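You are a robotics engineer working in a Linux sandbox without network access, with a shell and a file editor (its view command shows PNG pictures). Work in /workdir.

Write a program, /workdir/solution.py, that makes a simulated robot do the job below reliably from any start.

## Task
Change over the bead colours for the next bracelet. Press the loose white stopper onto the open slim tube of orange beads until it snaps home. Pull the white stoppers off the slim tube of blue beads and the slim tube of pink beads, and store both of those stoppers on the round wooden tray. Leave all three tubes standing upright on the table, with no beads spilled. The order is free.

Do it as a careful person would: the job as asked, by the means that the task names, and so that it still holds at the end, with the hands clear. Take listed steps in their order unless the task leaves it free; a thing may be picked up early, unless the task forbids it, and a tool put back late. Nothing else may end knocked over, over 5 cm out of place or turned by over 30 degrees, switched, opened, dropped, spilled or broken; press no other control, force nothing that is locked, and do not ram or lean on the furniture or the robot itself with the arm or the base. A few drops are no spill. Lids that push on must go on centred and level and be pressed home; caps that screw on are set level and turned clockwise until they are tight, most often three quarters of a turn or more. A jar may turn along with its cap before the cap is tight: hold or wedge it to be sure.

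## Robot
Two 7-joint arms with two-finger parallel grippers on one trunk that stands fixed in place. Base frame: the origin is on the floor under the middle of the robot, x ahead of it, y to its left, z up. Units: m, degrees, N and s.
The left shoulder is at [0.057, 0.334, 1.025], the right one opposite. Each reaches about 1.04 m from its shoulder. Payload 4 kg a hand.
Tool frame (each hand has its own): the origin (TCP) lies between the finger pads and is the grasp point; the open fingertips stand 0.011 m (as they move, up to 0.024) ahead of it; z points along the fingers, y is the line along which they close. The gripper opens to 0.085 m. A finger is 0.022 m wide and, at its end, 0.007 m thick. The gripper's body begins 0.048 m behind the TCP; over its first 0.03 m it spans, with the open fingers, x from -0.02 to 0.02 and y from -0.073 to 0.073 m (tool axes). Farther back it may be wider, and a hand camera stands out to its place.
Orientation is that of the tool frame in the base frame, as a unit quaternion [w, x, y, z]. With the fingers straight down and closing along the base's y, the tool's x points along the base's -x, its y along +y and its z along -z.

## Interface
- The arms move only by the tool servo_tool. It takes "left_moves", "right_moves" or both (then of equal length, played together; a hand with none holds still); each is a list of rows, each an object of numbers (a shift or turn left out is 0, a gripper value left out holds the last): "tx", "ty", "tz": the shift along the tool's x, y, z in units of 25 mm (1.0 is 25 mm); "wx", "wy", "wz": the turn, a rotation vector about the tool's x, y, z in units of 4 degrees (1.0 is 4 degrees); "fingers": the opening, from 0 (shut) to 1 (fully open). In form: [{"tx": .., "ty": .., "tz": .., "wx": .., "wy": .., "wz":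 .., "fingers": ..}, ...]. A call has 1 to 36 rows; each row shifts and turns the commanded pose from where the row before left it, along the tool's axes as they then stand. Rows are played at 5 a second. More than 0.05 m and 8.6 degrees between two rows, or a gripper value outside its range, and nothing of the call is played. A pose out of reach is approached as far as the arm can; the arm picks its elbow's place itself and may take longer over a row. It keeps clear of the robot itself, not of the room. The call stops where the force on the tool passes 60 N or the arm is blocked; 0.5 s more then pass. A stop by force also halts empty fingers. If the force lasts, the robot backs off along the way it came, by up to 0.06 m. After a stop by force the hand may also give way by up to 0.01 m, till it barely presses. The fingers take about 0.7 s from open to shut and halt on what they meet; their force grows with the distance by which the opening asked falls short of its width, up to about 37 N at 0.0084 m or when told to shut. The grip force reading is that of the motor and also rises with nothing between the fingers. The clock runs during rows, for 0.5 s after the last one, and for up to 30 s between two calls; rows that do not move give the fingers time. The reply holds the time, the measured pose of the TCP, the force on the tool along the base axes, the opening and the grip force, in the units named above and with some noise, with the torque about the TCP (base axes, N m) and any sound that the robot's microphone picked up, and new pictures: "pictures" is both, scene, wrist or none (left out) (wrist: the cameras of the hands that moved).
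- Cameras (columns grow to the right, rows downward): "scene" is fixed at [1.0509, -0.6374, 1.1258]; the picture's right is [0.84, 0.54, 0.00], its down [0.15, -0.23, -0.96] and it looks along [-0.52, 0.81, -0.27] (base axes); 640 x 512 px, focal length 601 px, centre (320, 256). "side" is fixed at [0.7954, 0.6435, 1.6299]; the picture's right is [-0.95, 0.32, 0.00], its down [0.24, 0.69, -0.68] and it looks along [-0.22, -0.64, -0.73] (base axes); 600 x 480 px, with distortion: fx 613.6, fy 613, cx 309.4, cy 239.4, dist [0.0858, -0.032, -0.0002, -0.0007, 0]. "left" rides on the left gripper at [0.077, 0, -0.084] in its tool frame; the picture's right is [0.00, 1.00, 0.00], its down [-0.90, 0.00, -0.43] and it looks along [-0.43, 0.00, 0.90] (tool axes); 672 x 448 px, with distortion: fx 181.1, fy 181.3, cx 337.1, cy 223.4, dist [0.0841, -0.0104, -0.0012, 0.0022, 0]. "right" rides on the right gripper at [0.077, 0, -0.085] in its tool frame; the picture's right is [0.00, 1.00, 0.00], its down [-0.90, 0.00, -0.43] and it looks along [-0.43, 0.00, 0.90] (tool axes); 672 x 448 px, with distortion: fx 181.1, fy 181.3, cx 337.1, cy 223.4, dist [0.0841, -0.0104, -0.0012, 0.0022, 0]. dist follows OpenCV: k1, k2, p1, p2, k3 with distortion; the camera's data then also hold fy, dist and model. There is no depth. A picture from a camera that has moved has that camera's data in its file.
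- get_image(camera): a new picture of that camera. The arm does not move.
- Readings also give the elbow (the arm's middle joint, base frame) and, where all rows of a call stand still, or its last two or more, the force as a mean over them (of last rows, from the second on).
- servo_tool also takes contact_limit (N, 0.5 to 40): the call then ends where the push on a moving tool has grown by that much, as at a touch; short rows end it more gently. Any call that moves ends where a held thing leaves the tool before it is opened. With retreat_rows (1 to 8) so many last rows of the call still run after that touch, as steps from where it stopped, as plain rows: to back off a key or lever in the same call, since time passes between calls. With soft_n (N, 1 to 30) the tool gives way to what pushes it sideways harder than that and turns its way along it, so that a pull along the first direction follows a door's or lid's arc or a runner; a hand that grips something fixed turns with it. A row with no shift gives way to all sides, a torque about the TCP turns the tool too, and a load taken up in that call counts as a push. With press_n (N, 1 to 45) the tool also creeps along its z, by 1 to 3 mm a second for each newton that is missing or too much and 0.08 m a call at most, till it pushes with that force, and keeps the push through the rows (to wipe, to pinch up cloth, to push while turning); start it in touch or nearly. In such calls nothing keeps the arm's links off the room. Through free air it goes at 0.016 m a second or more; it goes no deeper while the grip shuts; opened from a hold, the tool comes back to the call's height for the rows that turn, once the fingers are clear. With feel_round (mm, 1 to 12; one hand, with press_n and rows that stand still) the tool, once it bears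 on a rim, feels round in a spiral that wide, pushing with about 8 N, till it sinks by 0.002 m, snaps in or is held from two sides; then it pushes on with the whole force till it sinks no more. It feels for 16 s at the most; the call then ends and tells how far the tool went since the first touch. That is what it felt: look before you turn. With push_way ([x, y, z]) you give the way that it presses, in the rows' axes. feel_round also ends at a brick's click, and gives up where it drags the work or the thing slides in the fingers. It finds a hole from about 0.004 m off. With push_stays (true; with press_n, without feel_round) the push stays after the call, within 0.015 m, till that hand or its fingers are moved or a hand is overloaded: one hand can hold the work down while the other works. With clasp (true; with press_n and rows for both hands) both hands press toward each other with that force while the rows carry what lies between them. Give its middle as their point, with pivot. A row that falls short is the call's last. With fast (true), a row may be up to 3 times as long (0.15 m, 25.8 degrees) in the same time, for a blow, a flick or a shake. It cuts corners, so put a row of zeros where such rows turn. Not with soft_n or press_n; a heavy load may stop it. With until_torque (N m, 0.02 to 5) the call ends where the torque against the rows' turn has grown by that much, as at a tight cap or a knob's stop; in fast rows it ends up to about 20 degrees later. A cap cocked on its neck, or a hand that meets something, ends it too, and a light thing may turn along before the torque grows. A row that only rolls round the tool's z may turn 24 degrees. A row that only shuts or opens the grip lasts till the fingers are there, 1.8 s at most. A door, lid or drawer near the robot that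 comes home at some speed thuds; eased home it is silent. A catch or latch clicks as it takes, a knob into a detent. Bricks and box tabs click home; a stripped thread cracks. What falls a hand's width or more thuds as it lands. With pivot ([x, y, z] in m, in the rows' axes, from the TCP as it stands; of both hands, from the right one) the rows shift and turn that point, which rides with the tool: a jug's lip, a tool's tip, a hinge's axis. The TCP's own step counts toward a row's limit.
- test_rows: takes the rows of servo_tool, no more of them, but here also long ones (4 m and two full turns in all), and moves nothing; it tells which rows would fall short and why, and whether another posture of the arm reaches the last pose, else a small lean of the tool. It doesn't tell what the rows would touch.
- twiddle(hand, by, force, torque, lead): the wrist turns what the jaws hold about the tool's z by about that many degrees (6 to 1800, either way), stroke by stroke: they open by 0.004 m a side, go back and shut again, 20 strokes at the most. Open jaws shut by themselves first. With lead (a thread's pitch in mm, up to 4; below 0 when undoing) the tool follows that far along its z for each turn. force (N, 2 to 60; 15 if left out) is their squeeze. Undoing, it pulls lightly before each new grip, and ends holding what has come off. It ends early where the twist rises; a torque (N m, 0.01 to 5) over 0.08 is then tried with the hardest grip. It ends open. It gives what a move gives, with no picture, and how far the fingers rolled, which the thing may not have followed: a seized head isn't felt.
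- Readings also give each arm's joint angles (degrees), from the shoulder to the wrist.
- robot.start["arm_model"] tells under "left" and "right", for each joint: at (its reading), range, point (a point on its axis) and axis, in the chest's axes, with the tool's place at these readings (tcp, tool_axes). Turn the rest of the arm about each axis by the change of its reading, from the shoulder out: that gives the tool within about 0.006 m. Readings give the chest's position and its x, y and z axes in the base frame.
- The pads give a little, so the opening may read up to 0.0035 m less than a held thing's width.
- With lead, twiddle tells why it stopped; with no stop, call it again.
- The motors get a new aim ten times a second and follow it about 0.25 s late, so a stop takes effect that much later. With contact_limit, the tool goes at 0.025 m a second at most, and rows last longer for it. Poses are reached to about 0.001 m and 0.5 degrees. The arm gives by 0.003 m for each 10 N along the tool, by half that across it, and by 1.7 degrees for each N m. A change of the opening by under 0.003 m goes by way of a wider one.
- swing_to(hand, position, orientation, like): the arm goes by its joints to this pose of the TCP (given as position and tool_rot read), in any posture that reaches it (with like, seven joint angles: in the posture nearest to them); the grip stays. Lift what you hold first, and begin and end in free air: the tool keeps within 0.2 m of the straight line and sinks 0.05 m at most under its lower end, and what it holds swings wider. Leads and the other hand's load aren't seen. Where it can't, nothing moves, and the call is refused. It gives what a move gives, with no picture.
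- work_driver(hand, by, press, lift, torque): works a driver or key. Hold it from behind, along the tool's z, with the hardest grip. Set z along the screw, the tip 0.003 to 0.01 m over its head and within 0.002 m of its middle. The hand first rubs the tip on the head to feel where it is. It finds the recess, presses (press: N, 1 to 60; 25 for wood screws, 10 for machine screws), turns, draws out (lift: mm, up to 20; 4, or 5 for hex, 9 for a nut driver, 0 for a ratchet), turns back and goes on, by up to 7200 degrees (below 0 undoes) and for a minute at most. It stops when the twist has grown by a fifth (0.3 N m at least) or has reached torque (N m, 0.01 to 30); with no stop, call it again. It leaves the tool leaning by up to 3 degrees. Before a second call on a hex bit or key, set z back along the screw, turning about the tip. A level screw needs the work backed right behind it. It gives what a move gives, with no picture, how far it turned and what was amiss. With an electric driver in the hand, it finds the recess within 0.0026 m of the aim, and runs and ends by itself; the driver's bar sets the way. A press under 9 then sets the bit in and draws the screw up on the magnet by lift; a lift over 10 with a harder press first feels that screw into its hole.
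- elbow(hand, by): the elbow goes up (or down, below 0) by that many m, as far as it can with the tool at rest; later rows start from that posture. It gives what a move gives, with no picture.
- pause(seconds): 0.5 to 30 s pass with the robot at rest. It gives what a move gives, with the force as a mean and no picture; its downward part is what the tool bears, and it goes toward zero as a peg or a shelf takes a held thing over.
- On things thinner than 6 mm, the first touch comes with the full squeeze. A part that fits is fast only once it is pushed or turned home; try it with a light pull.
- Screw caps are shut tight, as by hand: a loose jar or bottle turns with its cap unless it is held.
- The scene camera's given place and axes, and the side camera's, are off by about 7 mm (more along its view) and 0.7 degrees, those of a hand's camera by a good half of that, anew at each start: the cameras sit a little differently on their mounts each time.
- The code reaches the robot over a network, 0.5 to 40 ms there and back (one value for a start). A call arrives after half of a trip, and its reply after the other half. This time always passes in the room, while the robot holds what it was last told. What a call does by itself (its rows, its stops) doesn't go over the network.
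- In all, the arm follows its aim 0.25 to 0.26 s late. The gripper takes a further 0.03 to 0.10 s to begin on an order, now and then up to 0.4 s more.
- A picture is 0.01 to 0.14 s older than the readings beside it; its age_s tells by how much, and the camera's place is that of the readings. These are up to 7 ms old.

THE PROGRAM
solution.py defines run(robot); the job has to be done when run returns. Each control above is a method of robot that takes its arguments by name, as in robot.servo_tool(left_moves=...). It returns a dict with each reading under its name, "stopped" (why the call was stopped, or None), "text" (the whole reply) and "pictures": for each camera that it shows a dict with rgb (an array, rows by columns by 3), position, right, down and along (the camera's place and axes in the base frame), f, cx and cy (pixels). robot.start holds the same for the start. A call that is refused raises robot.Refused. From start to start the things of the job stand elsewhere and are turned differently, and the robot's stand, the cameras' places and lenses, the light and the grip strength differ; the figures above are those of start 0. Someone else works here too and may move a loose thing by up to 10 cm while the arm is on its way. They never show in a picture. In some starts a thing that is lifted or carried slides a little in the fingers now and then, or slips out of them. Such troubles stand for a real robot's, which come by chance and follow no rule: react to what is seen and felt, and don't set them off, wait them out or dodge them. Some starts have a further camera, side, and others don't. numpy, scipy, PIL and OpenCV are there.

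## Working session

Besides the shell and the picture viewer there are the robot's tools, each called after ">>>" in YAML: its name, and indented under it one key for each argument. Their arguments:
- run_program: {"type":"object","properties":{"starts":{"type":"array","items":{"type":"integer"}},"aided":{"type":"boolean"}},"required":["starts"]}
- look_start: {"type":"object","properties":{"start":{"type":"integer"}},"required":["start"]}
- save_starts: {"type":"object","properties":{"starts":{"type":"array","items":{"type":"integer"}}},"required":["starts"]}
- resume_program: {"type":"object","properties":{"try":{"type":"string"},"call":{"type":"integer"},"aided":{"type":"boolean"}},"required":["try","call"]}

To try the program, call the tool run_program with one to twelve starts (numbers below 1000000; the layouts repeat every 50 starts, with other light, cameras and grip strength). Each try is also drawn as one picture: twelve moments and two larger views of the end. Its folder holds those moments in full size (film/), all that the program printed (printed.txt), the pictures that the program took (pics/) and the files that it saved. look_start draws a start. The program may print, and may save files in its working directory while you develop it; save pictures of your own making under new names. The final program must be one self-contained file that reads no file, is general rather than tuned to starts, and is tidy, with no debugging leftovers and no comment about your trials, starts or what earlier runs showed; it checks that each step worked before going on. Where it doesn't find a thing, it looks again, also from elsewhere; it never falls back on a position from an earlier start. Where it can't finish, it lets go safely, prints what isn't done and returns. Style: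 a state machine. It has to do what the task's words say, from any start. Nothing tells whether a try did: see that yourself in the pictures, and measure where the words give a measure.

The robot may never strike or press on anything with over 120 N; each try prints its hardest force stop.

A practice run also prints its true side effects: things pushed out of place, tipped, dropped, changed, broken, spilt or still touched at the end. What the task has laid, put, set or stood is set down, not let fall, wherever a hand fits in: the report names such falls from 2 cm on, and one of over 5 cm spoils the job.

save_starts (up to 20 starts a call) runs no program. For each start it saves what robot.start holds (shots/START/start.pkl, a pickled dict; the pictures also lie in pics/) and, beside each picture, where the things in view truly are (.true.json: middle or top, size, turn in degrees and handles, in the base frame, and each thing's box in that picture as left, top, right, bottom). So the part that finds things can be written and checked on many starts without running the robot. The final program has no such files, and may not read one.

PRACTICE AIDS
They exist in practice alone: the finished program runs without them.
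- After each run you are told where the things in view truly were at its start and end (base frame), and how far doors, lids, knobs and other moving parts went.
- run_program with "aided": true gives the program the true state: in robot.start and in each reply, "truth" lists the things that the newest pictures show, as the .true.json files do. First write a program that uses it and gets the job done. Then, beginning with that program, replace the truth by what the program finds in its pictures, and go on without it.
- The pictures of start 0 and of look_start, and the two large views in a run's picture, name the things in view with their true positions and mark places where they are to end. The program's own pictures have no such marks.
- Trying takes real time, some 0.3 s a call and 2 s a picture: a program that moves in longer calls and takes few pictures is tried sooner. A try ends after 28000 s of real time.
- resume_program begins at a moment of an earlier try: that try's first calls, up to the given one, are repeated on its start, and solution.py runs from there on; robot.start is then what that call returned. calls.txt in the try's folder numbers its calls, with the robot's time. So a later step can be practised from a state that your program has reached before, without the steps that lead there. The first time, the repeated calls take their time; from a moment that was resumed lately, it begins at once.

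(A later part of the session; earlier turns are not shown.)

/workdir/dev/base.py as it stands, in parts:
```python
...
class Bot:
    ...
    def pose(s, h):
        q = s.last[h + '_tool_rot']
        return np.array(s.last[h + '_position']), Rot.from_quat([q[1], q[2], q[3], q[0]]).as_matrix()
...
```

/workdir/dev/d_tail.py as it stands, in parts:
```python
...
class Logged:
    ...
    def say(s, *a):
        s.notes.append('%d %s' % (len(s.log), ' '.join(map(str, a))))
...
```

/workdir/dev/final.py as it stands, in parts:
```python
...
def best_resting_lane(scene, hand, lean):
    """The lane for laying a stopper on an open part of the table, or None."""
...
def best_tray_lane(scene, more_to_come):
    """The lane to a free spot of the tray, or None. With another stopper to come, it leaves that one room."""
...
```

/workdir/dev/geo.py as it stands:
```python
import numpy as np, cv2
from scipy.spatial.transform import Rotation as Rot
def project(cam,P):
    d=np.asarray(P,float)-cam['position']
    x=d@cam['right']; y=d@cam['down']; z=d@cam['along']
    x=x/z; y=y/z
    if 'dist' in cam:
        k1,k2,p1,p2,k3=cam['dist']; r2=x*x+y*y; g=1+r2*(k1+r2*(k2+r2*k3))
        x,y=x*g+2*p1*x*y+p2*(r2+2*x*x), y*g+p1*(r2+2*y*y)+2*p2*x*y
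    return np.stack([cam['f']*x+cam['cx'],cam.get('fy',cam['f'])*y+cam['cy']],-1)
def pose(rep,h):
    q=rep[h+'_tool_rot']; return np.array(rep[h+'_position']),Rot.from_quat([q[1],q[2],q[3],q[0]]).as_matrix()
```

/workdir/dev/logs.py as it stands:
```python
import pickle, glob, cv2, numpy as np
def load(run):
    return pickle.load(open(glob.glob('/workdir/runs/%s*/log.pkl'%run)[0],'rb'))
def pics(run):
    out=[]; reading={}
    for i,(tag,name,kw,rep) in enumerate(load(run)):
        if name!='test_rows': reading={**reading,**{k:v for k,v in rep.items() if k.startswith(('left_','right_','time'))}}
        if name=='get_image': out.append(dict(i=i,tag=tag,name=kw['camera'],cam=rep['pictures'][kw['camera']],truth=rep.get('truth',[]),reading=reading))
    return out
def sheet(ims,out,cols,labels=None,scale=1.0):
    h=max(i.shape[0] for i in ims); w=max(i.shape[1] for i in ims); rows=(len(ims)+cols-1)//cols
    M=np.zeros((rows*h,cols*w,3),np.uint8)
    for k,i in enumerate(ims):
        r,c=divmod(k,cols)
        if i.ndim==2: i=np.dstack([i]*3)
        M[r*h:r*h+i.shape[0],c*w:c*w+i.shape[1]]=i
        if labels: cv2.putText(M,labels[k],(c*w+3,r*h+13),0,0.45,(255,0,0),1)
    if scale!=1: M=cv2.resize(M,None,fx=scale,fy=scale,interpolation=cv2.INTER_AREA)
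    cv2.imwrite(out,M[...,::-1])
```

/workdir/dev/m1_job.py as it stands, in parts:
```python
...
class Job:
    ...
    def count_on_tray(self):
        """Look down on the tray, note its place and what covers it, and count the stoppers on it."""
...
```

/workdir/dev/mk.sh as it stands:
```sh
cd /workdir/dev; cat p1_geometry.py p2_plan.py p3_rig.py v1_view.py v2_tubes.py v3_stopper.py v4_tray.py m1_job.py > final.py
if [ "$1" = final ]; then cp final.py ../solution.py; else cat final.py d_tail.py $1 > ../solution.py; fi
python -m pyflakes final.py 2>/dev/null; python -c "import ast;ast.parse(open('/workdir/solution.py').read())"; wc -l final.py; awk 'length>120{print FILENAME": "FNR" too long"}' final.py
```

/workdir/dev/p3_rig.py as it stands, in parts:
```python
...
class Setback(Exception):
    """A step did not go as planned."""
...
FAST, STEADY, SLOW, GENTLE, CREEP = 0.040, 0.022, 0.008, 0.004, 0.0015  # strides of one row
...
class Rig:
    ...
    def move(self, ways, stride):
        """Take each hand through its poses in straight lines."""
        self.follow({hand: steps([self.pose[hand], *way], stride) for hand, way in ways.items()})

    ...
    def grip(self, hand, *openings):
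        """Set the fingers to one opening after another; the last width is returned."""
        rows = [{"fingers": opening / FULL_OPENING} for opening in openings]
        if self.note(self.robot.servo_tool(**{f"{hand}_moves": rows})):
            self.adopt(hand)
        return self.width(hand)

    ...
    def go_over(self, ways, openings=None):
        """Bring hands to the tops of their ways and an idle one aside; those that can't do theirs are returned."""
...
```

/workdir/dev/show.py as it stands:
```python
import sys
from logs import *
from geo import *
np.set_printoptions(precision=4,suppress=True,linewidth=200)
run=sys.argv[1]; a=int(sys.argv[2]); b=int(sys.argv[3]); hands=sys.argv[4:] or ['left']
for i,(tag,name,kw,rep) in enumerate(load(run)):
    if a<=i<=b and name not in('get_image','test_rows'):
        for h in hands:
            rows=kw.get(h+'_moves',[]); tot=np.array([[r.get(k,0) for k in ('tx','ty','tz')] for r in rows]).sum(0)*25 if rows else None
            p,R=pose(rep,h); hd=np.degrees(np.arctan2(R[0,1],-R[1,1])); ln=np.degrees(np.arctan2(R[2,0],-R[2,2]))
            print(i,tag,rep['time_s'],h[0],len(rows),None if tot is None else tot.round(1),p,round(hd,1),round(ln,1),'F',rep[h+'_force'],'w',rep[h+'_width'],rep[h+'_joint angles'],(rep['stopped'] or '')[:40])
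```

View /workdir/runs/009_start7/film.png

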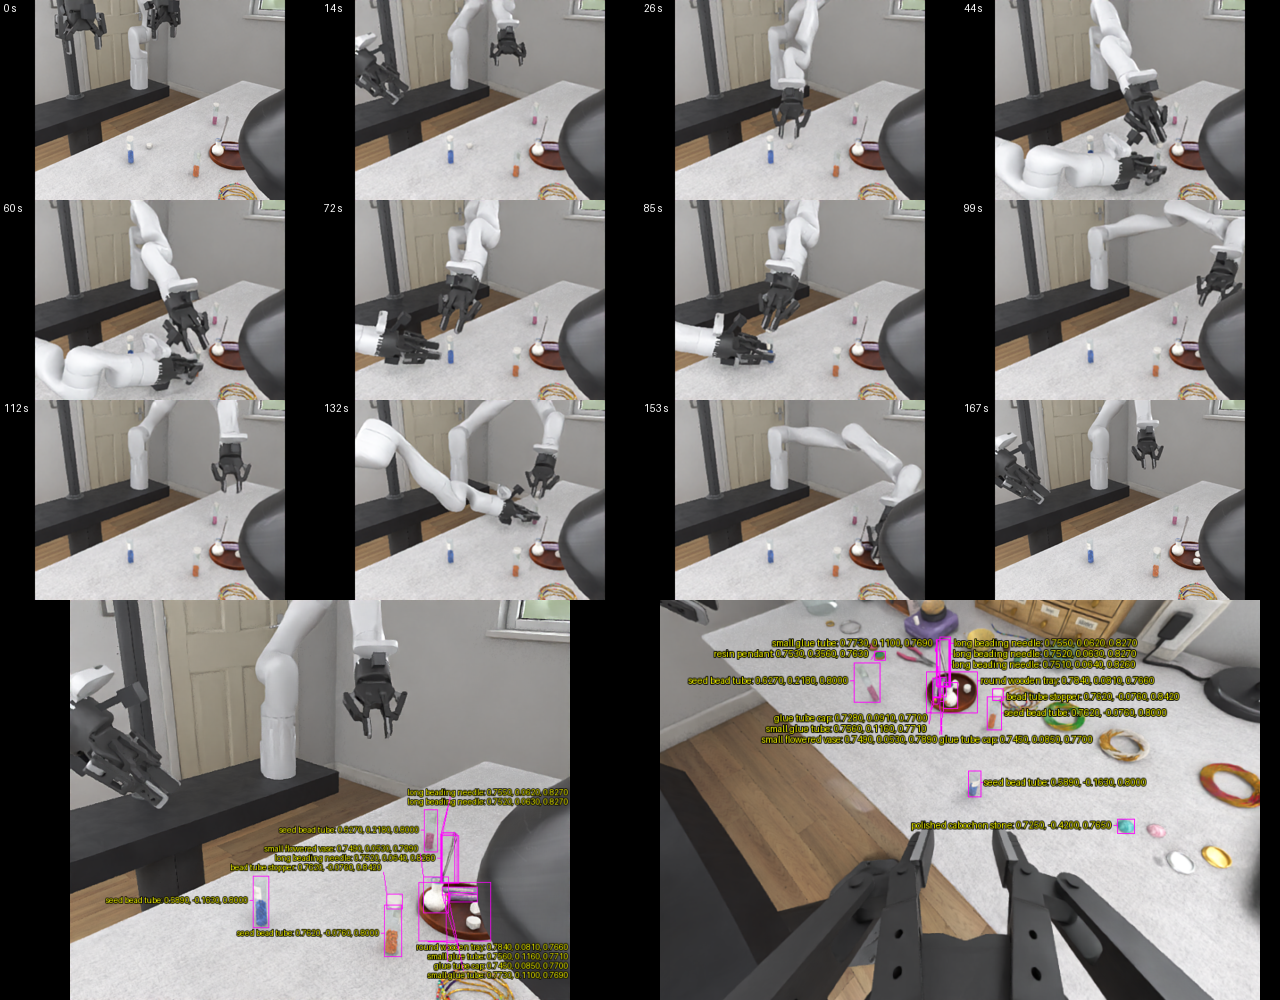

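```bash
cd /workdir/dev; python - <<'E'
import json
L=json.load(open('layouts.json'))
for k in sorted(L,key=int): print(k,{c:[round(x,3) for x in v] for c,v in L[k]['tubes'].items()},[round(x,3) for x in L[k]['tray'][:2]])
E
```

```text
0 {'o': [0.714, 0.086], 'b': [0.548, -0.088], 'p': [0.598, 0.269]} [0.884, 0.081]
1 {'o': [0.57, -0.052], 'b': [0.574, 0.027], 'p': [0.771, 0.241]} [0.834, 0.031]
2 {'o': [0.644, -0.359], 'b': [0.588, 0.135], 'p': [0.557, -0.114]} [0.784, -0.019]
3 {'o': [0.902, -0.14], 'b': [0.617, -0.03], 'p': [0.679, 0.342]} [0.884, 0.031]
4 {'o': [0.761, -0.07], 'b': [0.649, 0.128], 'p': [0.726, 0.325]} [0.884, 0.081]
5 {'o': [0.689, -0.398], 'b': [0.694, 0.141], 'p': [0.544, -0.003]} [0.834, -0.019]
6 {'o': [0.581, -0.053], 'b': [0.626, 0.231], 'p': [0.555, 0.19]} [0.834, 0.081]
7 {'o': [0.764, -0.076], 'b': [0.591, -0.164], 'p': [0.627, 0.218]} [0.784, 0.081]
8 {'o': [0.776, -0.24], 'b': [0.695, 0.178], 'p': [0.655, 0.353]} [0.884, 0.031]
9 {'o': [0.552, -0.014], 'b': [0.523, 0.15], 'p': [0.495, 0.293]} [0.834, 0.031]
10 {'o': [0.857, -0.21], 'b': [0.672, -0.038], 'p': [0.687, 0.173]} [0.834, 0.031]
11 {'o': [0.621, -0.156], 'b': [0.736, -0.116], 'p': [0.603, 0.023]} [0.834, 0.031]
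12 {'o': [0.579, -0.189], 'b': [0.652, 0.104], 'p': [0.749, 0.178]} [0.784, 0.031]
13 {'o': [0.665, -0.158], 'b': [0.853, 0.236], 'p': [0.743, 0.066]} [0.884, 0.081]
14 {'o': [0.566, -0.123], 'b': [0.689, -0.237], 'p': [0.753, 0.104]} [0.884, 0.031]
15 {'o': [0.558, -0.249], 'b': [0.572, 0.107], 'p': [0.556, 0.173]} [0.834, 0.031]
16 {'o': [0.8, -0.049], 'b': [0.582, 0.237], 'p': [0.643, 0.415]} [0.884, 0.081]
17 {'o': [0.823, -0.146], 'b': [0.685, -0.106], 'p': [0.473, 0.201]} [0.784, 0.081]
18 {'o': [0.539, -0.044], 'b': [0.658, 0.221], 'p': [0.525, 0.163]} [0.784, 0.031]
19 {'o': [0.609, -0.212], 'b': [0.635, -0.118], 'p': [0.755, 0.23]} [0.834, 0.081]
20 {'o': [0.587, -0.347], 'b': [0.545, 0.04], 'p': [0.67, 0.077]} [0.834, 0.031]
21 {'o': [0.78, -0.231], 'b': [0.617, 0.031], 'p': [0.659, 0.204]} [0.784, -0.019]
22 {'o': [0.658, -0.232], 'b': [0.726, 0.024], 'p': [0.707, 0.292]} [0.884, 0.031]
23 {'o': [0.844, -0.222], 'b': [0.632, 0.19], 'p': [0.657, 0.027]} [0.834, 0.081]
24 {'o': [0.686, -0.389], 'b': [0.662, -0.226], 'p': [0.746, 0.289]} [0.834, 0.031]
25 {'o': [0.658, -0.008], 'b': [0.762, 0.01], 'p': [0.63, 0.043]} [0.884, 0.031]
26 {'o': [0.881, -0.099], 'b': [0.593, 0.071], 'p': [0.569, 0.338]} [0.884, 0.031]
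27 {'o': [0.64, -0.257], 'b': [0.498, -0.143], 'p': [0.613, 0.207]} [0.834, 0.081]
28 {'o': [0.54, -0.103], 'b': [0.562, 0.122], 'p': [0.756, 0.228]} [0.884, 0.031]
29 {'o': [0.72, -0.198], 'b': [0.493, 0.062], 'p': [0.577, 0.326]} [0.784, 0.031]
30 {'o': [0.536, 0.004], 'b': [0.744, -0.043], 'p': [0.582, 0.17]} [0.784, 0.081]
31 {'o': [0.799, -0.257], 'b': [0.904, -0.07], 'p': [0.76, 0.047]} [0.884, 0.081]
32 {'o': [0.566, -0.346], 'b': [0.638, 0.21], 'p': [0.631, 0.039]} [0.834, 0.031]
33 {'o': [0.559, -0.256], 'b': [0.721, -0.171], 'p': [0.576, 0.018]} [0.884, 0.031]
34 {'o': [0.719, -0.142], 'b': [0.468, 0.106], 'p': [0.495, 0.008]} [0.784, 0.031]
35 {'o': [0.574, -0.274], 'b': [0.524, -0.072], 'p': [0.729, 0.171]} [0.834, 0.031]
36 {'o': [0.835, -0.215], 'b': [0.769, 0.217], 'p': [0.61, 0.04]} [0.834, 0.031]
37 {'o': [0.647, -0.164], 'b': [0.536, -0.218], 'p': [0.778, 0.209]} [0.834, 0.031]
38 {'o': [0.59, 0.006], 'b': [0.506, 0.09], 'p': [0.494, 0.207]} [0.834, -0.019]
39 {'o': [0.567, -0.011], 'b': [0.688, 0.106], 'p': [0.639, 0.059]} [0.884, 0.031]
```

```bash
cd /workdir/dev; cat > h_exp.py <<'E'

def HOOK(job, robot):
    """development only: let chosen stoppers fall on purpose, upright"""
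    plans = {(0.714, 0.086): dict(blue=('table', .92)),                       # layout 0
             (0.644, -0.359): dict(blue=('tray', .92)),                       # 2
             (0.761, -0.07): dict(orange=('table', .92)),                     # 4
             (0.776, -0.24): dict(blue=('table', .92), pink=('table', .92)),  # 8
             (0.857, -0.21): dict(orange=('table', .92), blue=('table', .92)),# 10
             (0.579, -0.189): dict(blue=('table', .823)),                     # 12
             (0.665, -0.158): dict(pink=('tray', .92)),                       # 13
             (0.8, -0.049): dict(pink=('table', .92))}                        # 16
    left = {}
    def wrap(name):
        f = getattr(job, name)
        def g():
            if 'set' not in left:
                key = min(plans, key=lambda k: np.linalg.norm(job.scene.tubes['orange'] - k))
                left.update(plans[key] if np.linalg.norm(job.scene.tubes['orange'] - key) < .01 else {}, set=1); print('plan', left)
            if job.grip and job.grip.hand == UPPER and job.colour in left:
                where, z = left.pop(job.colour); rig = job.rig; robot.tag = 'hook'
                if where == 'tray':
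                    job.count_on_tray(); way = best_tray_lane(job.scene, True)
                else:
                    way = best_resting_lane(job.scene, UPPER, job.grip.lean)
                rig.go_over({UPPER: way}); pose = way[2].copy(); pose[2] = z
                rig.move({UPPER: [pose]}, STEADY)
                rig.grip(UPPER, .04, .04); rig.grip(UPPER, 0.0); robot.say('HOOK drop', where, z); rig.move({UPPER: way[:1]}, STEADY); robot.tag = ''
                raise Setback('test drop')
            return f()
        setattr(job, name, g)
    wrap('hold'); wrap('store')
E
bash mk.sh h_exp.py
```

```text
1517 final.py
```

>>> run_program:
  starts: [50,52,54,58,60,62,63,66,7]

```text
start 50: the program ran to its end; ended at 191 s after 140 calls; force stops 0; side effects: none; picture: runs/017_start50/film.png
truly, at the start (base frame, m): seed bead tube middle [0.714, 0.086, 0.8], turned 108.0 degrees; seed bead tube middle [0.548, -0.088, 0.8], turned -64.0 degrees; round wooden tray middle [0.884, 0.081, 0.766], turned -150.0 degrees; seed bead tube middle [0.598, 0.269, 0.8], turned 83.0 degrees; bead tube stopper middle [0.548, -0.088, 0.842], turned -64.0 degrees; bead tube stopper middle [0.598, 0.269, 0.842], turned 83.0 degrees; bead tube stopper middle [0.67, -0.07, 0.767], turned -90.0 degrees
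truly, at the end (base frame, m): seed bead tube middle [0.713, 0.086, 0.8], turned 108.0 degrees; seed bead tube middle [0.546, -0.088, 0.8], turned -62.0 degrees; round wooden tray middle [0.884, 0.081, 0.766], turned -150.0 degrees; seed bead tube middle [0.599, 0.269, 0.8], turned 82.0 degrees; round medallion blank middle [0.82, -0.505, 0.762], turned -90.0 degrees; polished cabochon stone middle [0.825, -0.42, 0.765], turned -90.0 degrees; resin pendant middle [0.853, 0.449, 0.763], turned -110.0 degrees
truly, parts that move: tool drawer slides from 0 (shut) to 320 (open) mm: 0 at the start, 0 to 0 on the way, 0 at the end; round nose pliers handle turns from 0 (shut) to 13 (open) degrees: -0 at the start, -0 to -0 on the way, -0 at the end
plan {'blue': ('table', 0.92), 'set': 1}
STORE: test drop
The job is done.
191.0 wake survey find inspect pick hold press hold pull recover survey find inspect pick store hold pull store check

start 52: the program ran to its end; ended at 176 s after 124 calls; force stops 0; side effects: none; picture: runs/017_start52/film.png
truly, at the start (base frame, m): seed bead tube middle [0.644, -0.359, 0.8], turned 65.0 degrees; seed bead tube middle [0.588, 0.135, 0.8], turned -176.0 degrees; round wooden tray middle [0.784, -0.019, 0.766], turned -150.0 degrees; seed bead tube middle [0.557, -0.114, 0.8], turned 59.0 degrees; bead tube stopper middle [0.557, -0.114, 0.842], turned 59.0 degrees; bead tube stopper middle [0.588, 0.135, 0.842], turned -176.0 degrees; bead tube stopper middle [0.57, -0.17, 0.767], turned -90.0 degrees; long beading needle middle [0.752, -0.036, 0.826], turned -153.0 degrees; long beading needle middle [0.752, -0.037, 0.827], turned -152.0 degrees; long beading needle middle [0.755, -0.038, 0.827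], turned -153.0 degrees; glue tube cap middle [0.728, -0.009, 0.77], turned -48.0 degrees; glue tube cap middle [0.745, -0.015, 0.77], turned -48.0 degrees; small glue tube middle [0.757, 0.016, 0.771], turned -48.0 degrees; small flowered vase middle [0.749, -0.047, 0.789], turned -150.0 degrees
truly, at the end (base frame, m): seed bead tube middle [0.644, -0.36, 0.8], turned 65.0 degrees; seed bead tube middle [0.587, 0.135, 0.8], turned -177.0 degrees; round wooden tray middle [0.784, -0.019, 0.766], turned -150.0 degrees; seed bead tube middle [0.557, -0.114, 0.8], turned 59.0 degrees; bead tube stopper middle [0.644, -0.36, 0.842], turned 180.0 degrees; polished cabochon stone middle [0.725, -0.52, 0.765], turned -90.0 degrees; brass ring middle [0.74, 0.495, 0.762], turned -90.0 degrees; round medallion blank middle [0.72, -0.605, 0.762], turned -90.0 degrees; polished cabochon stone middle [0.75, -0.56, 0.765], turned -90.0 degrees; resin pendant middle [0.753, 0.349, 0.763], turned -110.0 degrees; measuring jug middle [0.775, 0.605, 0.832], turned 95.0 degrees; silver bangle middle [0.775, 0.435, 0.763], turned -90.0 degrees; resin pendant middle [0.765, 0.302, 0.763], turned -85.0 degrees; resin pendant middle [0.753, 0.256, 0.763], turned -60.0 degrees; round medallion blank middle [0.765, -0.64, 0.762], turned -90.0 degrees
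truly, parts that move: round nose pliers handle turns from 0 (shut) to 13 (open) degrees: -0 at the start, -0 to -0 on the way, -0 at the end
plan {'blue': ('tray', 0.92), 'set': 1}
STORE: test drop
The job is done.
175.6 wake survey find inspect pick hold press hold pull recover survey find hold pull store check

start 54: the program ran to its end; ended at 290 s after 200 calls; force stops 0; side effects: none; picture: runs/017_start54/film.png
truly, at the start (base frame, m): seed bead tube middle [0.761, -0.07, 0.8], turned -52.0 degrees; seed bead tube middle [0.649, 0.128, 0.8], turned -123.0 degrees; round wooden tray middle [0.884, 0.081, 0.766], turned -150.0 degrees; seed bead tube middle [0.726, 0.325, 0.8], turned 67.0 degrees; bead tube stopper middle [0.649, 0.128, 0.842], turned -123.0 degrees; bead tube stopper middle [0.726, 0.325, 0.842], turned 67.0 degrees; bead tube stopper middle [0.67, -0.07, 0.767], turned -90.0 degrees
truly, at the end (base frame, m): seed bead tube middle [0.762, -0.071, 0.8], turned -52.0 degrees; seed bead tube middle [0.651, 0.127, 0.8], turned -124.0 degrees; round wooden tray middle [0.885, 0.081, 0.766], turned -150.0 degrees; seed bead tube middle [0.726, 0.324, 0.8], turned 68.0 degrees; round medallion blank middle [0.82, -0.505, 0.762], turned -90.0 degrees; polished cabochon stone middle [0.825, -0.42, 0.765], turned -90.0 degrees
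truly, parts that move: tool drawer slides from 0 (shut) to 320 (open) mm: 0 at the start, 0 to 0 on the way, 0 at the end; round nose pliers handle turns from 0 (shut) to 13 (open) degrees: -0 at the start, -0 to -0 on the way, -0 at the end; spinner switch turns from -20 (shut) to 20 (open) degrees: -20 at the start, -20 to -20 on the way, -20 at the end
plan {'orange': ('table', 0.92), 'set': 1}
HOLD: test drop
The job is done.
289.6 wake survey find inspect pick recover survey find inspect turn find inspect turn find inspect pick hold press hold pull store hold pull store check

start 58: the program ran to its end; ended at 246 s after 184 calls; force stops 0; side effects: bead tube/cap was dropped, not set down; bead tube/cap was dropped, not set down; picture: runs/017_start58/film.png
truly, at the start (base frame, m): seed bead tube middle [0.776, -0.24, 0.8], turned 12.0 degrees; seed bead tube middle [0.695, 0.178, 0.8], turned 53.0 degrees; round wooden tray middle [0.884, 0.031, 0.766], turned -150.0 degrees; seed bead tube middle [0.655, 0.353, 0.8], turned 35.0 degrees; bead tube stopper middle [0.695, 0.178, 0.842], turned 53.0 degrees; bead tube stopper middle [0.655, 0.353, 0.842], turned 35.0 degrees
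truly, at the end (base frame, m): seed bead tube middle [0.776, -0.239, 0.8], turned 11.0 degrees; seed bead tube middle [0.695, 0.178, 0.8], turned 53.0 degrees; round wooden tray middle [0.884, 0.031, 0.766], turned -150.0 degrees; seed bead tube middle [0.654, 0.354, 0.8], turned 34.0 degrees; bead tube stopper middle [0.776, -0.239, 0.842], turned -100.0 degrees; polished cabochon stone middle [0.825, -0.47, 0.765], turned -90.0 degrees; round medallion blank middle [0.82, -0.555, 0.762], turned -90.0 degrees
truly, parts that move: tool drawer slides from 0 (shut) to 320 (open) mm: 0 at the start, 0 to 0 on the way, 0 at the end; round nose pliers handle turns from 0 (shut) to 13 (open) degrees: -0 at the start, -0 to -0 on the way, -0 at the end; spinner switch turns from -20 (shut) to 20 (open) degrees: -20 at the start, -20 to -20 on the way, -20 at the end
plan {'blue': ('table', 0.92), 'pink': ('table', 0.92), 'set': 1}
STORE: test drop
STORE: test drop
The job is done.
246.4 wake survey find inspect pick hold press hold pull recover survey find inspect pick store hold pull recover survey find inspect pick store check

start 60: the program ran to its end; ended at 274 s after 206 calls; force stops 0; side effects: bead tube/cap was dropped, not set down; bead tube/cap was dropped, not set down; picture: runs/017_start60/film.png
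truly, at the start (base frame, m): seed bead tube middle [0.857, -0.21, 0.8], turned -39.0 degrees; seed bead tube middle [0.672, -0.038, 0.8], turned 48.0 degrees; round wooden tray middle [0.834, 0.031, 0.766], turned -150.0 degrees; seed bead tube middle [0.687, 0.173, 0.8], turned -169.0 degrees; bead tube stopper middle [0.687, 0.173, 0.842], turned -169.0 degrees; bead tube stopper middle [0.62, -0.12, 0.767], turned -90.0 degrees; bead tube stopper middle [0.672, -0.038, 0.842], turned 48.0 degrees
truly, at the end (base frame, m): seed bead tube middle [0.857, -0.21, 0.8], turned -39.0 degrees; seed bead tube middle [0.67, -0.037, 0.8], turned 46.0 degrees; round wooden tray middle [0.834, 0.031, 0.766], turned -150.0 degrees; seed bead tube middle [0.687, 0.173, 0.8], turned -168.0 degrees; polished cabochon stone middle [0.775, -0.47, 0.765], turned -90.0 degrees; round medallion blank middle [0.77, -0.555, 0.762], turned -90.0 degrees; brass ring middle [0.79, 0.545, 0.762], turned -90.0 degrees; resin pendant middle [0.803, 0.399, 0.763], turned -110.0 degrees; polished cabochon stone middle [0.8, -0.51, 0.765], turned -90.0 degrees; resin pendant middle [0.815, 0.352, 0.763], turned -85.0 degrees; silver bangle middle [0.825, 0.485, 0.763], turned -90.0 degrees; resin pendant middle [0.803, 0.306, 0.763], turned -60.0 degrees; round medallion blank middle [0.815, -0.59, 0.762], turned -90.0 degrees; measuring jug middle [0.825, 0.655, 0.832], turned 95.0 degrees
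truly, parts that move: tool drawer slides from 0 (shut) to 320 (open) mm: 0 at the start, 0 to 0 on the way, 0 at the end; round nose pliers handle turns from 0 (shut) to 13 (open) degrees: -0 at the start, -0 to -0 on the way, -0 at the end
plan {'orange': ('table', 0.92), 'blue': ('table', 0.92), 'set': 1}
HOLD: test drop
STORE: test drop
The job is done.
273.5 wake survey find inspect pick recover survey find inspect inspect turn find inspect pick hold press hold pull recover survey find inspect pick store hold pull store check

start 62: the program ran to its end; ended at 214 s after 162 calls; force stops 0; side effects: none; picture: runs/017_start62/film.png
truly, at the start (base frame, m): seed bead tube middle [0.579, -0.189, 0.8], turned 118.0 degrees; seed bead tube middle [0.652, 0.104, 0.8], turned -135.0 degrees; round wooden tray middle [0.784, 0.031, 0.766], turned -150.0 degrees; seed bead tube middle [0.749, 0.178, 0.8], turned 106.0 degrees; bead tube stopper middle [0.652, 0.104, 0.842], turned -135.0 degrees; bead tube stopper middle [0.57, -0.12, 0.767], turned -90.0 degrees; bead tube stopper middle [0.749, 0.178, 0.842], turned 106.0 degrees
truly, at the end (base frame, m): seed bead tube middle [0.58, -0.19, 0.8], turned 119.0 degrees; seed bead tube middle [0.652, 0.104, 0.8], turned -137.0 degrees; round wooden tray middle [0.784, 0.031, 0.766], turned -150.0 degrees; seed bead tube middle [0.746, 0.224, 0.8], turned 107.0 degrees; bead tube stopper middle [0.58, -0.19, 0.842], turned -111.0 degrees; polished cabochon stone middle [0.725, -0.47, 0.765], turned -90.0 degrees; round medallion blank middle [0.72, -0.555, 0.762], turned -90.0 degrees; resin pendant middle [0.753, 0.399, 0.763], turned -110.0 degrees; polished cabochon stone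 middle [0.75, -0.51, 0.765], turned -90.0 degrees; brass ring middle [0.74, 0.545, 0.762], turned -90.0 degrees; silver bangle middle [0.775, 0.485, 0.763], turned -90.0 degrees; resin pendant middle [0.765, 0.352, 0.763], turned -85.0 degrees; resin pendant middle [0.753, 0.306, 0.763], turned -60.0 degrees; measuring jug middle [0.775, 0.655, 0.832], turned 95.0 degrees; round medallion blank middle [0.765, -0.59, 0.762], turned -90.0 degrees
truly, parts that move: tool drawer slides from 0 (shut) to 320 (open) mm: 0 at the start, 0 to 0 on the way, 0 at the end; round nose pliers handle turns from 0 (shut) to 13 (open) degrees: -0 at the start, -0 to -0 on the way, -0 at the end; spinner switch turns from -20 (shut) to 20 (open) degrees: -20 at the start, -20 to -20 on the way, -20 at the end
plan {'blue': ('table', 0.823), 'set': 1}
STORE: test drop
The job is done.
213.9 wake survey find inspect pick hold press hold pull recover survey find inspect pick store shift survey hold pull store check

start 63: the program ran to its end; ended at 173 s after 122 calls; force stops 0; side effects: none; picture: runs/017_start63/film.png
truly, at the start (base frame, m): seed bead tube middle [0.665, -0.158, 0.8], turned 12.0 degrees; seed bead tube middle [0.853, 0.236, 0.8], turned -60.0 degrees; round wooden tray middle [0.884, 0.081, 0.766], turned -150.0 degrees; seed bead tube middle [0.743, 0.066, 0.8], turned 76.0 degrees; bead tube stopper middle [0.743, 0.066, 0.842], turned 76.0 degrees; bead tube stopper middle [0.67, -0.07, 0.767], turned -90.0 degrees; bead tube stopper middle [0.853, 0.236, 0.842], turned -60.0 degrees
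truly, at the end (base frame, m): seed bead tube middle [0.664, -0.158, 0.8], turned 11.0 degrees; seed bead tube middle [0.854, 0.235, 0.8], turned -62.0 degrees; round wooden tray middle [0.884, 0.081, 0.766], turned -150.0 degrees; seed bead tube middle [0.742, 0.066, 0.8], turned 72.0 degrees; bead tube stopper middle [0.664, -0.158, 0.842], turned -110.0 degrees; round medallion blank middle [0.82, -0.505, 0.762], turned -90.0 degrees; polished cabochon stone middle [0.825, -0.42, 0.765], turned -90.0 degrees
truly, parts that move: tool drawer slides from 0 (shut) to 320 (open) mm: 0 at the start, 0 to 0 on the way, 0 at the end; round nose pliers handle turns from 0 (shut) to 13 (open) degrees: -0 at the start, -0 to -0 on the way, -0 at the end
plan {'pink': ('tray', 0.92), 'set': 1}
STORE: test drop
The job is done.
172.6 wake survey find inspect pick hold press hold pull store hold pull recover survey find check

start 66: the program ran to its end; ended at 435 s after 336 calls; force stops 0; side effects: none; picture: runs/017_start66/film.png
truly, at the start (base frame, m): seed bead tube middle [0.8, -0.049, 0.8], turned 64.0 degrees; seed bead tube middle [0.582, 0.237, 0.8], turned 27.0 degrees; round wooden tray middle [0.884, 0.081, 0.766], turned -150.0 degrees; seed bead tube middle [0.643, 0.415, 0.8], turned -2.0 degrees; bead tube stopper middle [0.582, 0.237, 0.842], turned 27.0 degrees; bead tube stopper middle [0.643, 0.415, 0.842], turned -2.0 degrees; bead tube stopper middle [0.67, -0.07, 0.767], turned -90.0 degrees
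truly, at the end (base frame, m): seed bead tube middle [0.799, -0.049, 0.8], turned 62.0 degrees; seed bead tube middle [0.582, 0.237, 0.8], turned 28.0 degrees; round wooden tray middle [0.884, 0.081, 0.766], turned -150.0 degrees; seed bead tube middle [0.643, 0.416, 0.8], turned 7.0 degrees; round medallion blank middle [0.82, -0.505, 0.762], turned -90.0 degrees; polished cabochon stone middle [0.825, -0.42, 0.765], turned -90.0 degrees; polished cabochon stone middle [0.85, -0.46, 0.765], turned -90.0 degrees
truly, parts that move: tool drawer slides from 0 (shut) to 320 (open) mm: 0 at the start, 0 to 0 on the way, 0 at the end; round nose pliers handle turns from 0 (shut) to 13 (open) degrees: -0 at the start, -0 to -0 on the way, -0 at the end; spinner switch turns from -20 (shut) to 20 (open) degrees: -20 at the start, -20 to -20 on the way, -20 at the end; curing lamp start button slides from 0 (shut) to 2 (open) mm: -0 at the start, -0 to -0 on the way, -0 at the end; cleaner start button slides from 0 (shut) to 2 (open) mm: -0 at the start, -0 to -0 on the way, -0 at the end; curing lamp drawer slides from 0 (shut) to 85 (open) mm: 0 at the start, 0 to 0 on the way, 0 at the end
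plan {'pink': ('table', 0.92), 'set': 1}
STORE: test drop
The job is done.
434.9 wake survey find inspect pick hold press hold pull store hold pull hold pull hold pull hold pull hold pull hold pull hold pull hold pull hold pull find inspect pick recover survey find inspect pick store check

start 7: the program ran to its end; ended at 197 s after 153 calls; force stops 0; side effects: none; picture: runs/017_start7/film.png
truly, at the start (base frame, m): seed bead tube middle [0.764, -0.076, 0.8], turned 153.0 degrees; seed bead tube middle [0.591, -0.164, 0.8], turned -10.0 degrees; round wooden tray middle [0.784, 0.081, 0.766], turned -150.0 degrees; seed bead tube middle [0.627, 0.218, 0.8], turned 157.0 degrees; bead tube stopper middle [0.591, -0.164, 0.842], turned -10.0 degrees; bead tube stopper middle [0.627, 0.218, 0.842], turned 157.0 degrees; bead tube stopper middle [0.57, -0.07, 0.767], turned -90.0 degrees; long beading needle middle [0.752, 0.064, 0.826], turned -153.0 degrees; long beading needle middle [0.752, 0.063, 0.827], turned -152.0 degrees; long beading needle middle [0.755, 0.062, 0.827], turned -153.0 degrees; glue tube cap middle [0.728, 0.091, 0.77], turned -48.0 degrees; small flowered vase middle [0.749, 0.053, 0.789], turned -150.0 degrees; glue tube cap middle [0.745, 0.085, 0.77], turned -48.0 degrees; small glue tube middle [0.757, 0.116, 0.771], turned -48.0 degrees
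truly, at the end (base frame, m): seed bead tube middle [0.764, -0.076, 0.8], turned 152.0 degrees; seed bead tube middle [0.59, -0.164, 0.8], turned -9.0 degrees; round wooden tray middle [0.784, 0.081, 0.766], turned -150.0 degrees; seed bead tube middle [0.627, 0.217, 0.8], turned 157.0 degrees; polished cabochon stone middle [0.725, -0.42, 0.765], turned -90.0 degrees; round medallion blank middle [0.72, -0.505, 0.762], turned -90.0 degrees; polished cabochon stone middle [0.75, -0.46, 0.765], turned -90.0 degrees; resin pendant middle [0.753, 0.449, 0.763], turned -110.0 degrees; resin pendant middle [0.753, 0.356, 0.763], turned -60.0 degrees; resin pendant middle [0.765, 0.402, 0.763], turned -85.0 degrees; brass ring middle [0.74, 0.595, 0.762], turned -90.0 degrees; round medallion blank middle [0.765, -0.54, 0.762], turned -90.0 degrees; silver bangle middle [0.775, 0.535, 0.763], turned -90.0 degrees; kitchen scale tare button middle [0.729, -0.725, 0.779], slid to -0.0 (shut 0.0, open 0.002)
truly, parts that move: round nose pliers handle turns from 0 (shut) to 13 (open) degrees: -0 at the start, -0 to -0 on the way, -0 at the end; kitchen scale tare button slides from 0 (shut) to 2 (open) mm: -0 at the start, -0 to -0 on the way, -0 at the end
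plan {'orange': ('table', 0.92), 'set': 1}
HOLD: test drop
The job is done.
197.1 wake survey find inspect pick recover survey find inspect pick hold press hold pull store hold pull store check
```

```bash
cd /workdir/dev; export OMP_NUM_THREADS=1; grep -n "" ../runs/017_start66/notes.txt | sed -n 18,62p | cut -c1-200; python show.py 017_start66 78 125 left right | cut -c1-170 | grep -v " None "
```

```text
18:87 123.7 hold -> PULL [0.6433 0.414 ] w 0.0186 (cpu 0.2)
19:90    128.3 ['heard: pop']
20:95 135.7 pull -> WITHDRAW None (cpu 0.1)
21:98 141.4 choose -> HOLD Stance(hold=((30.0), 70.0), pinch=((-100.0), 45.0)) (cpu 0.0)
22:107 149.9 hold -> PULL [0.6434 0.4132] w 0.0183 (cpu 0.3)
23:115 161.2 pull -> WITHDRAW None (cpu 0.1)
24:119 167.6 choose -> HOLD Stance(hold=((30.0), 70.0), pinch=((-100.0), 45.0)) (cpu 0.0)
25:129 176.1 hold -> PULL [0.6444 0.4121] w 0.018 (cpu 0.3)
26:136 187.4 pull -> WITHDRAW None (cpu 0.1)
27:139 193.1 choose -> HOLD Stance(hold=((30.0), 70.0), pinch=((-100.0), 45.0)) (cpu 0.0)
28:148 200.8 hold -> PULL [0.6438 0.4125] w 0.0181 (cpu 0.3)
29:155 211.5 pull -> WITHDRAW None (cpu 0.1)
30:158 216.9 choose -> HOLD Stance(hold=((30.0), 70.0), pinch=((-100.0), 45.0)) (cpu 0.0)
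31:168 225.5 hold -> PULL [0.6429 0.4146] w 0.0176 (cpu 0.2)
32:175 236.5 pull -> WITHDRAW None (cpu 0.1)
33:179 242.9 choose -> HOLD Stance(hold=((30.0), 70.0), pinch=((-100.0), 45.0)) (cpu 0.0)
34:188 250.5 hold -> PULL [0.6424 0.4146] w 0.0175 (cpu 0.2)
35:195 261.2 pull -> WITHDRAW None (cpu 0.1)
36:198 266.7 choose -> HOLD Stance(hold=((30.0), 70.0), pinch=((-100.0), 45.0)) (cpu 0.0)
37:207 274.2 hold -> PULL [0.6422 0.4148] w 0.0176 (cpu 0.2)
38:214 285.6 pull -> WITHDRAW None (cpu 0.1)
39:218 291.8 choose -> HOLD Stance(hold=((30.0), 70.0), pinch=((-100.0), 45.0)) (cpu 0.0)
40:228 300.7 hold -> PULL [0.6436 0.4145] w 0.0175 (cpu 0.2)
41:235 311.4 pull -> WITHDRAW None (cpu 0.1)
42:239 317.6 choose -> HOLD Stance(hold=((30.0), 70.0), pinch=((-100.0), 45.0)) (cpu 0.0)
43:249 326.0 hold -> PULL [0.6426 0.4156] w 0.0179 (cpu 0.2)
44:256 336.4 pull -> WITHDRAW None (cpu 0.1)
45:264 348.3 find -> CHOOSE [0.67  0.486] rest 180 0 margin 0.21 (cpu 2.8)
46:264 348.3 choose -> INSPECT Grasp(hand='left', heading=(-50.0), pick=55.0, put=55.0, z=0.762) (cpu 0.1)
47:272 357.9 inspect -> PICK [0.6701 0.4877] rest 180 0 margin 0.12 (cpu 0.8)
48:277 364.5 pick -> WITHDRAW Grip(hand='left', lean=(55.0), width=0.0205, level=False, head=([-0.0065, -0.    ,  0.0198])) (cpu 0.0)
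49:283    373.9 ['heard: thud']
50:284 HOOK drop table 0.92
51:286 377.7 recover -> SURVEY  (cpu 0.0)
52:291 380.8 survey -> CHOOSE {'p': ([0.6421, 0.4142]), 'b': ([0.5812, 0.2353]), 'o': ([ 0.7993, -0.0498])} tray [0.8765 0.0825] vase [0.8555 0.0523] edge 0.520 (cpu 1.0)
53:295 382.8 find -> CHOOSE [0.631 0.024] rest 0 0 margin 0.20 (cpu 3.0)
54:295 382.8 choose -> INSPECT Grasp(hand='left', heading=(-50.0), pick=55.0, put=55.0, z=0.762) (cpu 0.1)
55:301 390.8 inspect -> PICK [0.632 0.025] rest 0 0 margin 0.34 (cpu 0.8)
56:305 396.7 pick -> WITHDRAW Grip(hand='left', lean=(55.0), width=0.0203, level=False, head=([-0.0061, -0.    ,  0.0208])) (cpu 0.0)
57:320    413.7 ['stopped in row 11 (left hand): the force on the tool changed by as much as was a']
58:326 421.4 store -> CHOOSE  (cpu 1.4)
59:337 434.9 check -> DONE  (cpu 1.1)
78 pink hold 114.8 l 22 [-192.2   69.2 -180.8] [0.6453 0.4206 0.9408] -99.9 45.1 F [0.4, 0.1, -0.7] w 0.0291 [-38.0, 75.6, -71.1, 30.4, 22.6, 105.9, 101.4] 
78 pink hold 114.8 r 22 [ 245.  -656.2  419.6] [0.556  0.3639 0.9396] 29.8 69.9 F [0.4, 0.1, 0.1] w 0.0457 [52.8, 62.1, -27.9, 70.3, -57.8, -50.9, 60.3] 
81 pink hold 117.9 l 8 [-36.7   1.2  34.4] [0.6411 0.4224 0.8914] -100.0 45.1 F [-0.7, -0.8, -0.1] w 0.0291 [-40.5, 79.0, -72.1, 36.0, 25.5, 100.7, 102.6] 
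81 pink hold 117.9 r 8 [-100.2   -2.    89.8] [0.601  0.3909 0.8151] 29.8 69.9 F [-0.2, -0.8, 0.2] w 0.0457 [54.2, 78.3, -23.8, 54.8, -51.3, -45.8, 55.9] 
82 pink hold 118.7 r 1 [-1.  -0.4 -2.9] [0.5981 0.3903 0.8166] 30.3 70.1 F [0.2, 0.7, 0.0] w 0.0457 [54.2, 77.9, -23.5, 55.8, -50.5, -46.1, 55.3] 
84 pink hold 119.5 l 1 [-0.2 -1.6 -0.2] [0.6426 0.4225 0.8908] -99.9 45.1 F [0.0, -0.9, -0.1] w 0.0291 [-40.2, 79.2, -72.1, 35.3, 25.5, 101.0, 102.7] 
84 pink hold 119.5 r 1 [0.5 0.8 1.3] [0.5993 0.3896 0.8153] 30.3 70.1 F [-0.1, -1.2, 0.4] w 0.0457 [54.1, 78.0, -23.5, 55.8, -50.3, -46.0, 55.2] 
85 pink hold 121.2 r 6 [-0. -0. 40.] [0.6314 0.4067 0.8027] 30.3 70.1 F [-1.0, -1.2, -0.9] w 0.0457 [54.2, 83.1, -23.2, 43.9, -54.2, -40.5, 62.2] 
86 pink hold 123.7 r 3 [0 0 0] [0.6318 0.4072 0.8034] 30.4 70.2 F [0.3, 0.3, 2.2] w 0.0186 [54.3, 83.2, -23.1, 43.8, -54.0, -40.4, 62.0] 
87 pink pull 124.6 l 1 [0 0 0] [0.6426 0.4225 0.891 ] -99.8 45.1 F [0.0, 0.0, 0.2] w 0.0385 [-40.2, 79.2, -72.1, 35.3, 25.5, 101.0, 102.7] 
88 pink pull 126.6 l 7 [-18.7  -0.   18.7] [0.6434 0.4247 0.865 ] -99.8 45.1 F [0.8, -0.7, -0.5] w 0.0385 [-40.4, 81.0, -71.1, 35.8, 26.1, 99.3, 104.2] 
89 pink pull 128.3 l 3 [0 0 0] [0.6439 0.4249 0.8652] -99.9 45.0 F [1.3, -1.3, 0.4] w 0.0195 [-40.4, 81.0, -71.2, 35.8, 26.1, 99.2, 104.2] 
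90 pink pull 130.3 l 7 [ 18.7   0.  -18.7] [0.6437 0.4241 0.8935] -99.9 45.0 F [-0.6, 0.7, 0.5] w 0.0195 [-39.9, 78.9, -71.4, 34.4, 24.9, 101.5, 103.1] 
91 pink pull 132.2 l 7 [-18.7  -0.   18.7] [0.6439 0.423  0.8697] -99.9 45.2 F [0.3, 0.7, 5.8] w 0.0195 [-40.3, 80.5, -70.7, 35.9, 25.2, 99.3, 104.2] 
92 pink pull 134.4 l 3 [0 0 0] [0.6436 0.423  0.8698] -99.9 45.2 F [-0.1, 0.3, -0.4] w 0.0385 [-40.4, 80.5, -70.6, 36.0, 25.2, 99.2, 104.2] 
93 pink pull 135.7 l 4 [ 18.7   0.  -18.7] [0.6429 0.4231 0.8917] -99.9 45.2 F [0.8, -0.4, -0.9] w 0.0385 [-40.2, 78.8, -70.8, 35.3, 24.3, 100.8, 103.3] 
95 pink withdraw 137.5 r 3 [0 0 0] [0.631  0.407  0.8026] 30.3 70.0 F [0.3, 0.1, -0.8] w 0.046 [54.2, 83.2, -23.2, 43.8, -54.4, -40.3, 62.4] 
96 pink withdraw 139.3 r 6 [  0.   0. -40.] [0.6003 0.3891 0.8152] 30.4 70.0 F [-0.2, -0.2, 0.6] w 0.046 [54.2, 77.9, -22.9, 55.7, -50.7, -45.5, 55.1] 
97 pink withdraw 141.4 l 7 [ 35.5   0.  -35.5] [0.6426 0.4223 0.9411] -99.9 45.2 F [0.3, -0.3, 0.6] w 0.0385 [-38.7, 75.4, -71.1, 31.4, 22.3, 105.6, 101.5] 
97 pink withdraw 141.4 r 7 [100.2   0.  -89.7] [0.5545 0.3646 0.9395] 29.9 70.0 F [-0.6, 0.6, -0.2] w 0.046 [53.8, 61.6, -25.9, 70.6, -58.3, -50.1, 59.6] 
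99 pink hold 143.1 l 2 [ 0.4 -0.5  0.4] [0.6435 0.4216 0.9412] -99.9 45.2 F [0.0, -0.2, -0.1] w 0.0385 [-38.6, 75.4, -71.1, 31.1, 22.3, 105.7, 101.5] 
99 pink hold 143.1 r 2 [0.  0.8 0. ] [0.555  0.364  0.9407] 29.9 70.0 F [-0.7, 1.1, -0.5] w 0.046 [53.7, 61.5, -25.9, 70.6, -58.4, -50.0, 59.7] 
102 pink hold 145.6 l 8 [-35.5   1.7  35.6] [0.6411 0.4236 0.8915] -99.9 45.2 F [0.4, -0.3, 0.0] w 0.0385 [-40.5, 78.4, -69.6, 36.0, 23.1, 100.4, 103.6] 
102 pink hold 145.6 r 8 [-100.7   -1.    88.4] [0.5977 0.3901 0.8161] 30.0 70.1 F [0.1, -0.5, 0.2] w 0.046 [54.5, 78.0, -23.2, 55.6, -51.1, -46.2, 55.4] 
104 pink hold 146.5 l 1 [-0.1 -1.2 -0.1] [0.6432 0.4233 0.8914] -99.7 45.2 F [-0.2, 0.7, 0.3] w 0.0385 [-40.0, 78.6, -69.6, 35.0, 23.2, 100.8, 103.8] 
104 pink hold 146.5 r 1 [0.3 0.6 1. ] [0.5986 0.3899 0.8154] 29.9 70.0 F [0.5, 0.1, -0.2] w 0.046 [54.4, 78.0, -23.2, 55.5, -51.1, -46.0, 55.4] 
105 pink hold 148.2 r 6 [-0. -0. 40.] [0.6318 0.4065 0.8024] 29.8 70.0 F [0.2, -0.1, -0.5] w 0.046 [54.4, 83.3, -22.9, 43.5, -54.9, -40.5, 62.5] 
106 pink hold 149.9 r 3 [0 0 0] [0.6318 0.4065 0.8025] 29.9 70.0 F [-0.5, 0.3, -0.5] w 0.0183 [54.4, 83.3, -22.9, 43.5, -54.9, -40.5, 62.4] 
107 pink pull 151.9 l 7 [-18.7  -0.   18.7] [0.6436 0.4213 0.8635] -99.9 45.3 F [0.2, -0.4, 0.3] w 0.0385 [-40.3, 80.4, -68.7, 36.5, 23.7, 98.3, 104.9] 
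108 pink pull 153.6 l 3 [0 0 0] [0.6438 0.4214 0.8637] -99.9 45.2 F [0.1, 0.1, 0.3] w 0.0199 [-40.3, 80.4, -68.7, 36.5, 23.7, 98.3, 104.9] 
109 pink pull 155.6 l 7 [ 18.7   0.  -18.7] [0.6451 0.422  0.8915] -99.9 45.1 F [0.3, -0.5, 0.2] w 0.0199 [-39.7, 78.9, -70.8, 34.5, 24.4, 101.2, 103.3] 
110 pink pull 157.5 l 7 [-18.7  -0.   18.7] [0.6437 0.4224 0.8671] -99.8 45.3 F [0.0, -1.0, 3.0] w 0.0199 [-40.5, 80.5, -70.0, 36.4, 24.8, 98.7, 104.4] 
111 pink pull 159.1 l 3 [0 0 0] [0.6437 0.4223 0.8651] -99.7 45.2 F [0.6, -0.7, -0.5] w 0.0379 [-40.5, 80.7, -70.0, 36.5, 24.8, 98.6, 104.4] 
112 pink pull 160.4 l 4 [ 18.7   0.  -18.7] [0.6436 0.422  0.8928] -99.8 45.2 F [0.0, 0.0, -0.9] w 0.0379 [-40.1, 78.6, -70.2, 35.3, 23.7, 100.7, 103.4] 
113 pink pull 161.2 l 1 [-2.8 -0.6  1.5] [0.6444 0.4232 0.8898] -100.3 44.8 F [0.0, 0.3, -0.2] w 0.0379 [-39.4, 78.8, -69.9, 34.1, 24.1, 101.4, 103.9] 
115 pink withdraw 163.0 r 3 [0 0 0] [0.6317 0.4066 0.8024] 30.1 69.9 F [0.3, 0.4, -0.3] w 0.0458 [54.4, 83.3, -22.9, 43.5, -54.9, -40.5, 62.4] 
116 pink withdraw 164.7 r 6 [  0.   0. -40.] [0.5988 0.3881 0.8152] 30.0 70.1 F [0.5, -0.7, 0.9] w 0.0458 [54.4, 77.8, -22.6, 56.0, -51.0, -45.9, 54.7] 
117 pink withdraw 166.8 l 7 [ 35.5   0.  -35.5] [0.6443 0.4233 0.9386] -100.2 44.7 F [0.3, -0.1, 0.1] w 0.0379 [-37.9, 75.6, -70.1, 29.9, 22.2, 106.4, 102.3] 
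117 pink withdraw 166.8 r 7 [100.2   0.  -89.7] [0.5536 0.3617 0.9401] 29.9 70.0 F [0.6, 0.3, 0.8] w 0.0458 [53.7, 61.2, -25.6, 71.3, -58.2, -50.0, 59.0] 
118 pink withdraw 167.6 r 1 [ 1.2 -0.8  3.5] [0.5573 0.3645 0.9409] 29.9 69.7 F [0.5, 0.2, 0.1] w 0.0458 [53.6, 61.5, -25.7, 70.2, -58.7, -49.3, 59.6] 
120 pink hold 168.6 l 2 [ 0.6 -0.7  0.6] [0.645  0.423  0.9389] -100.2 44.7 F [0.9, 0.5, 0.7] w 0.0379 [-37.7, 75.6, -70.1, 29.5, 22.2, 106.5, 102.4] 
120 pink hold 168.6 r 2 [-0.   1.1 -0. ] [0.5573 0.3647 0.9404] 30.0 69.8 F [0.3, -0.1, -0.6] w 0.0458 [53.6, 61.5, -25.7, 70.2, -58.6, -49.3, 59.4] 
123 pink hold 171.1 l 8 [-35.3   1.8  35.7] [0.6436 0.4219 0.8897] -100.3 44.8 F [-0.4, -0.4, -0.7] w 0.0379 [-39.7, 78.9, -70.9, 34.8, 24.8, 101.2, 103.4] 
123 pink hold 171.1 r 8 [-100.8   -0.9   88.3] [0.5984 0.3908 0.8155] 29.9 69.9 F [0.4, 0.1, -1.0] w 0.0458 [54.4, 77.9, -23.1, 55.4, -51.3, -45.6, 55.1] 
125 pink hold 172.0 l 1 [-0.2 -2.2 -0.2] [0.6458 0.4228 0.8887] -100.3 44.8 F [0.2, 0.5, -0.9] w 0.0379 [-39.1, 79.2, -70.8, 33.5, 24.9, 101.8, 103.7] 
125 pink hold 172.0 r 1 [0.6 1.2 1.8] [0.6025 0.3908 0.8152] 30.0 69.8 F [0.7, -0.5, -0.5] w 0.0458 [54.2, 78.2, -23.0, 54.8, -51.4, -45.1, 55.4] 
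```

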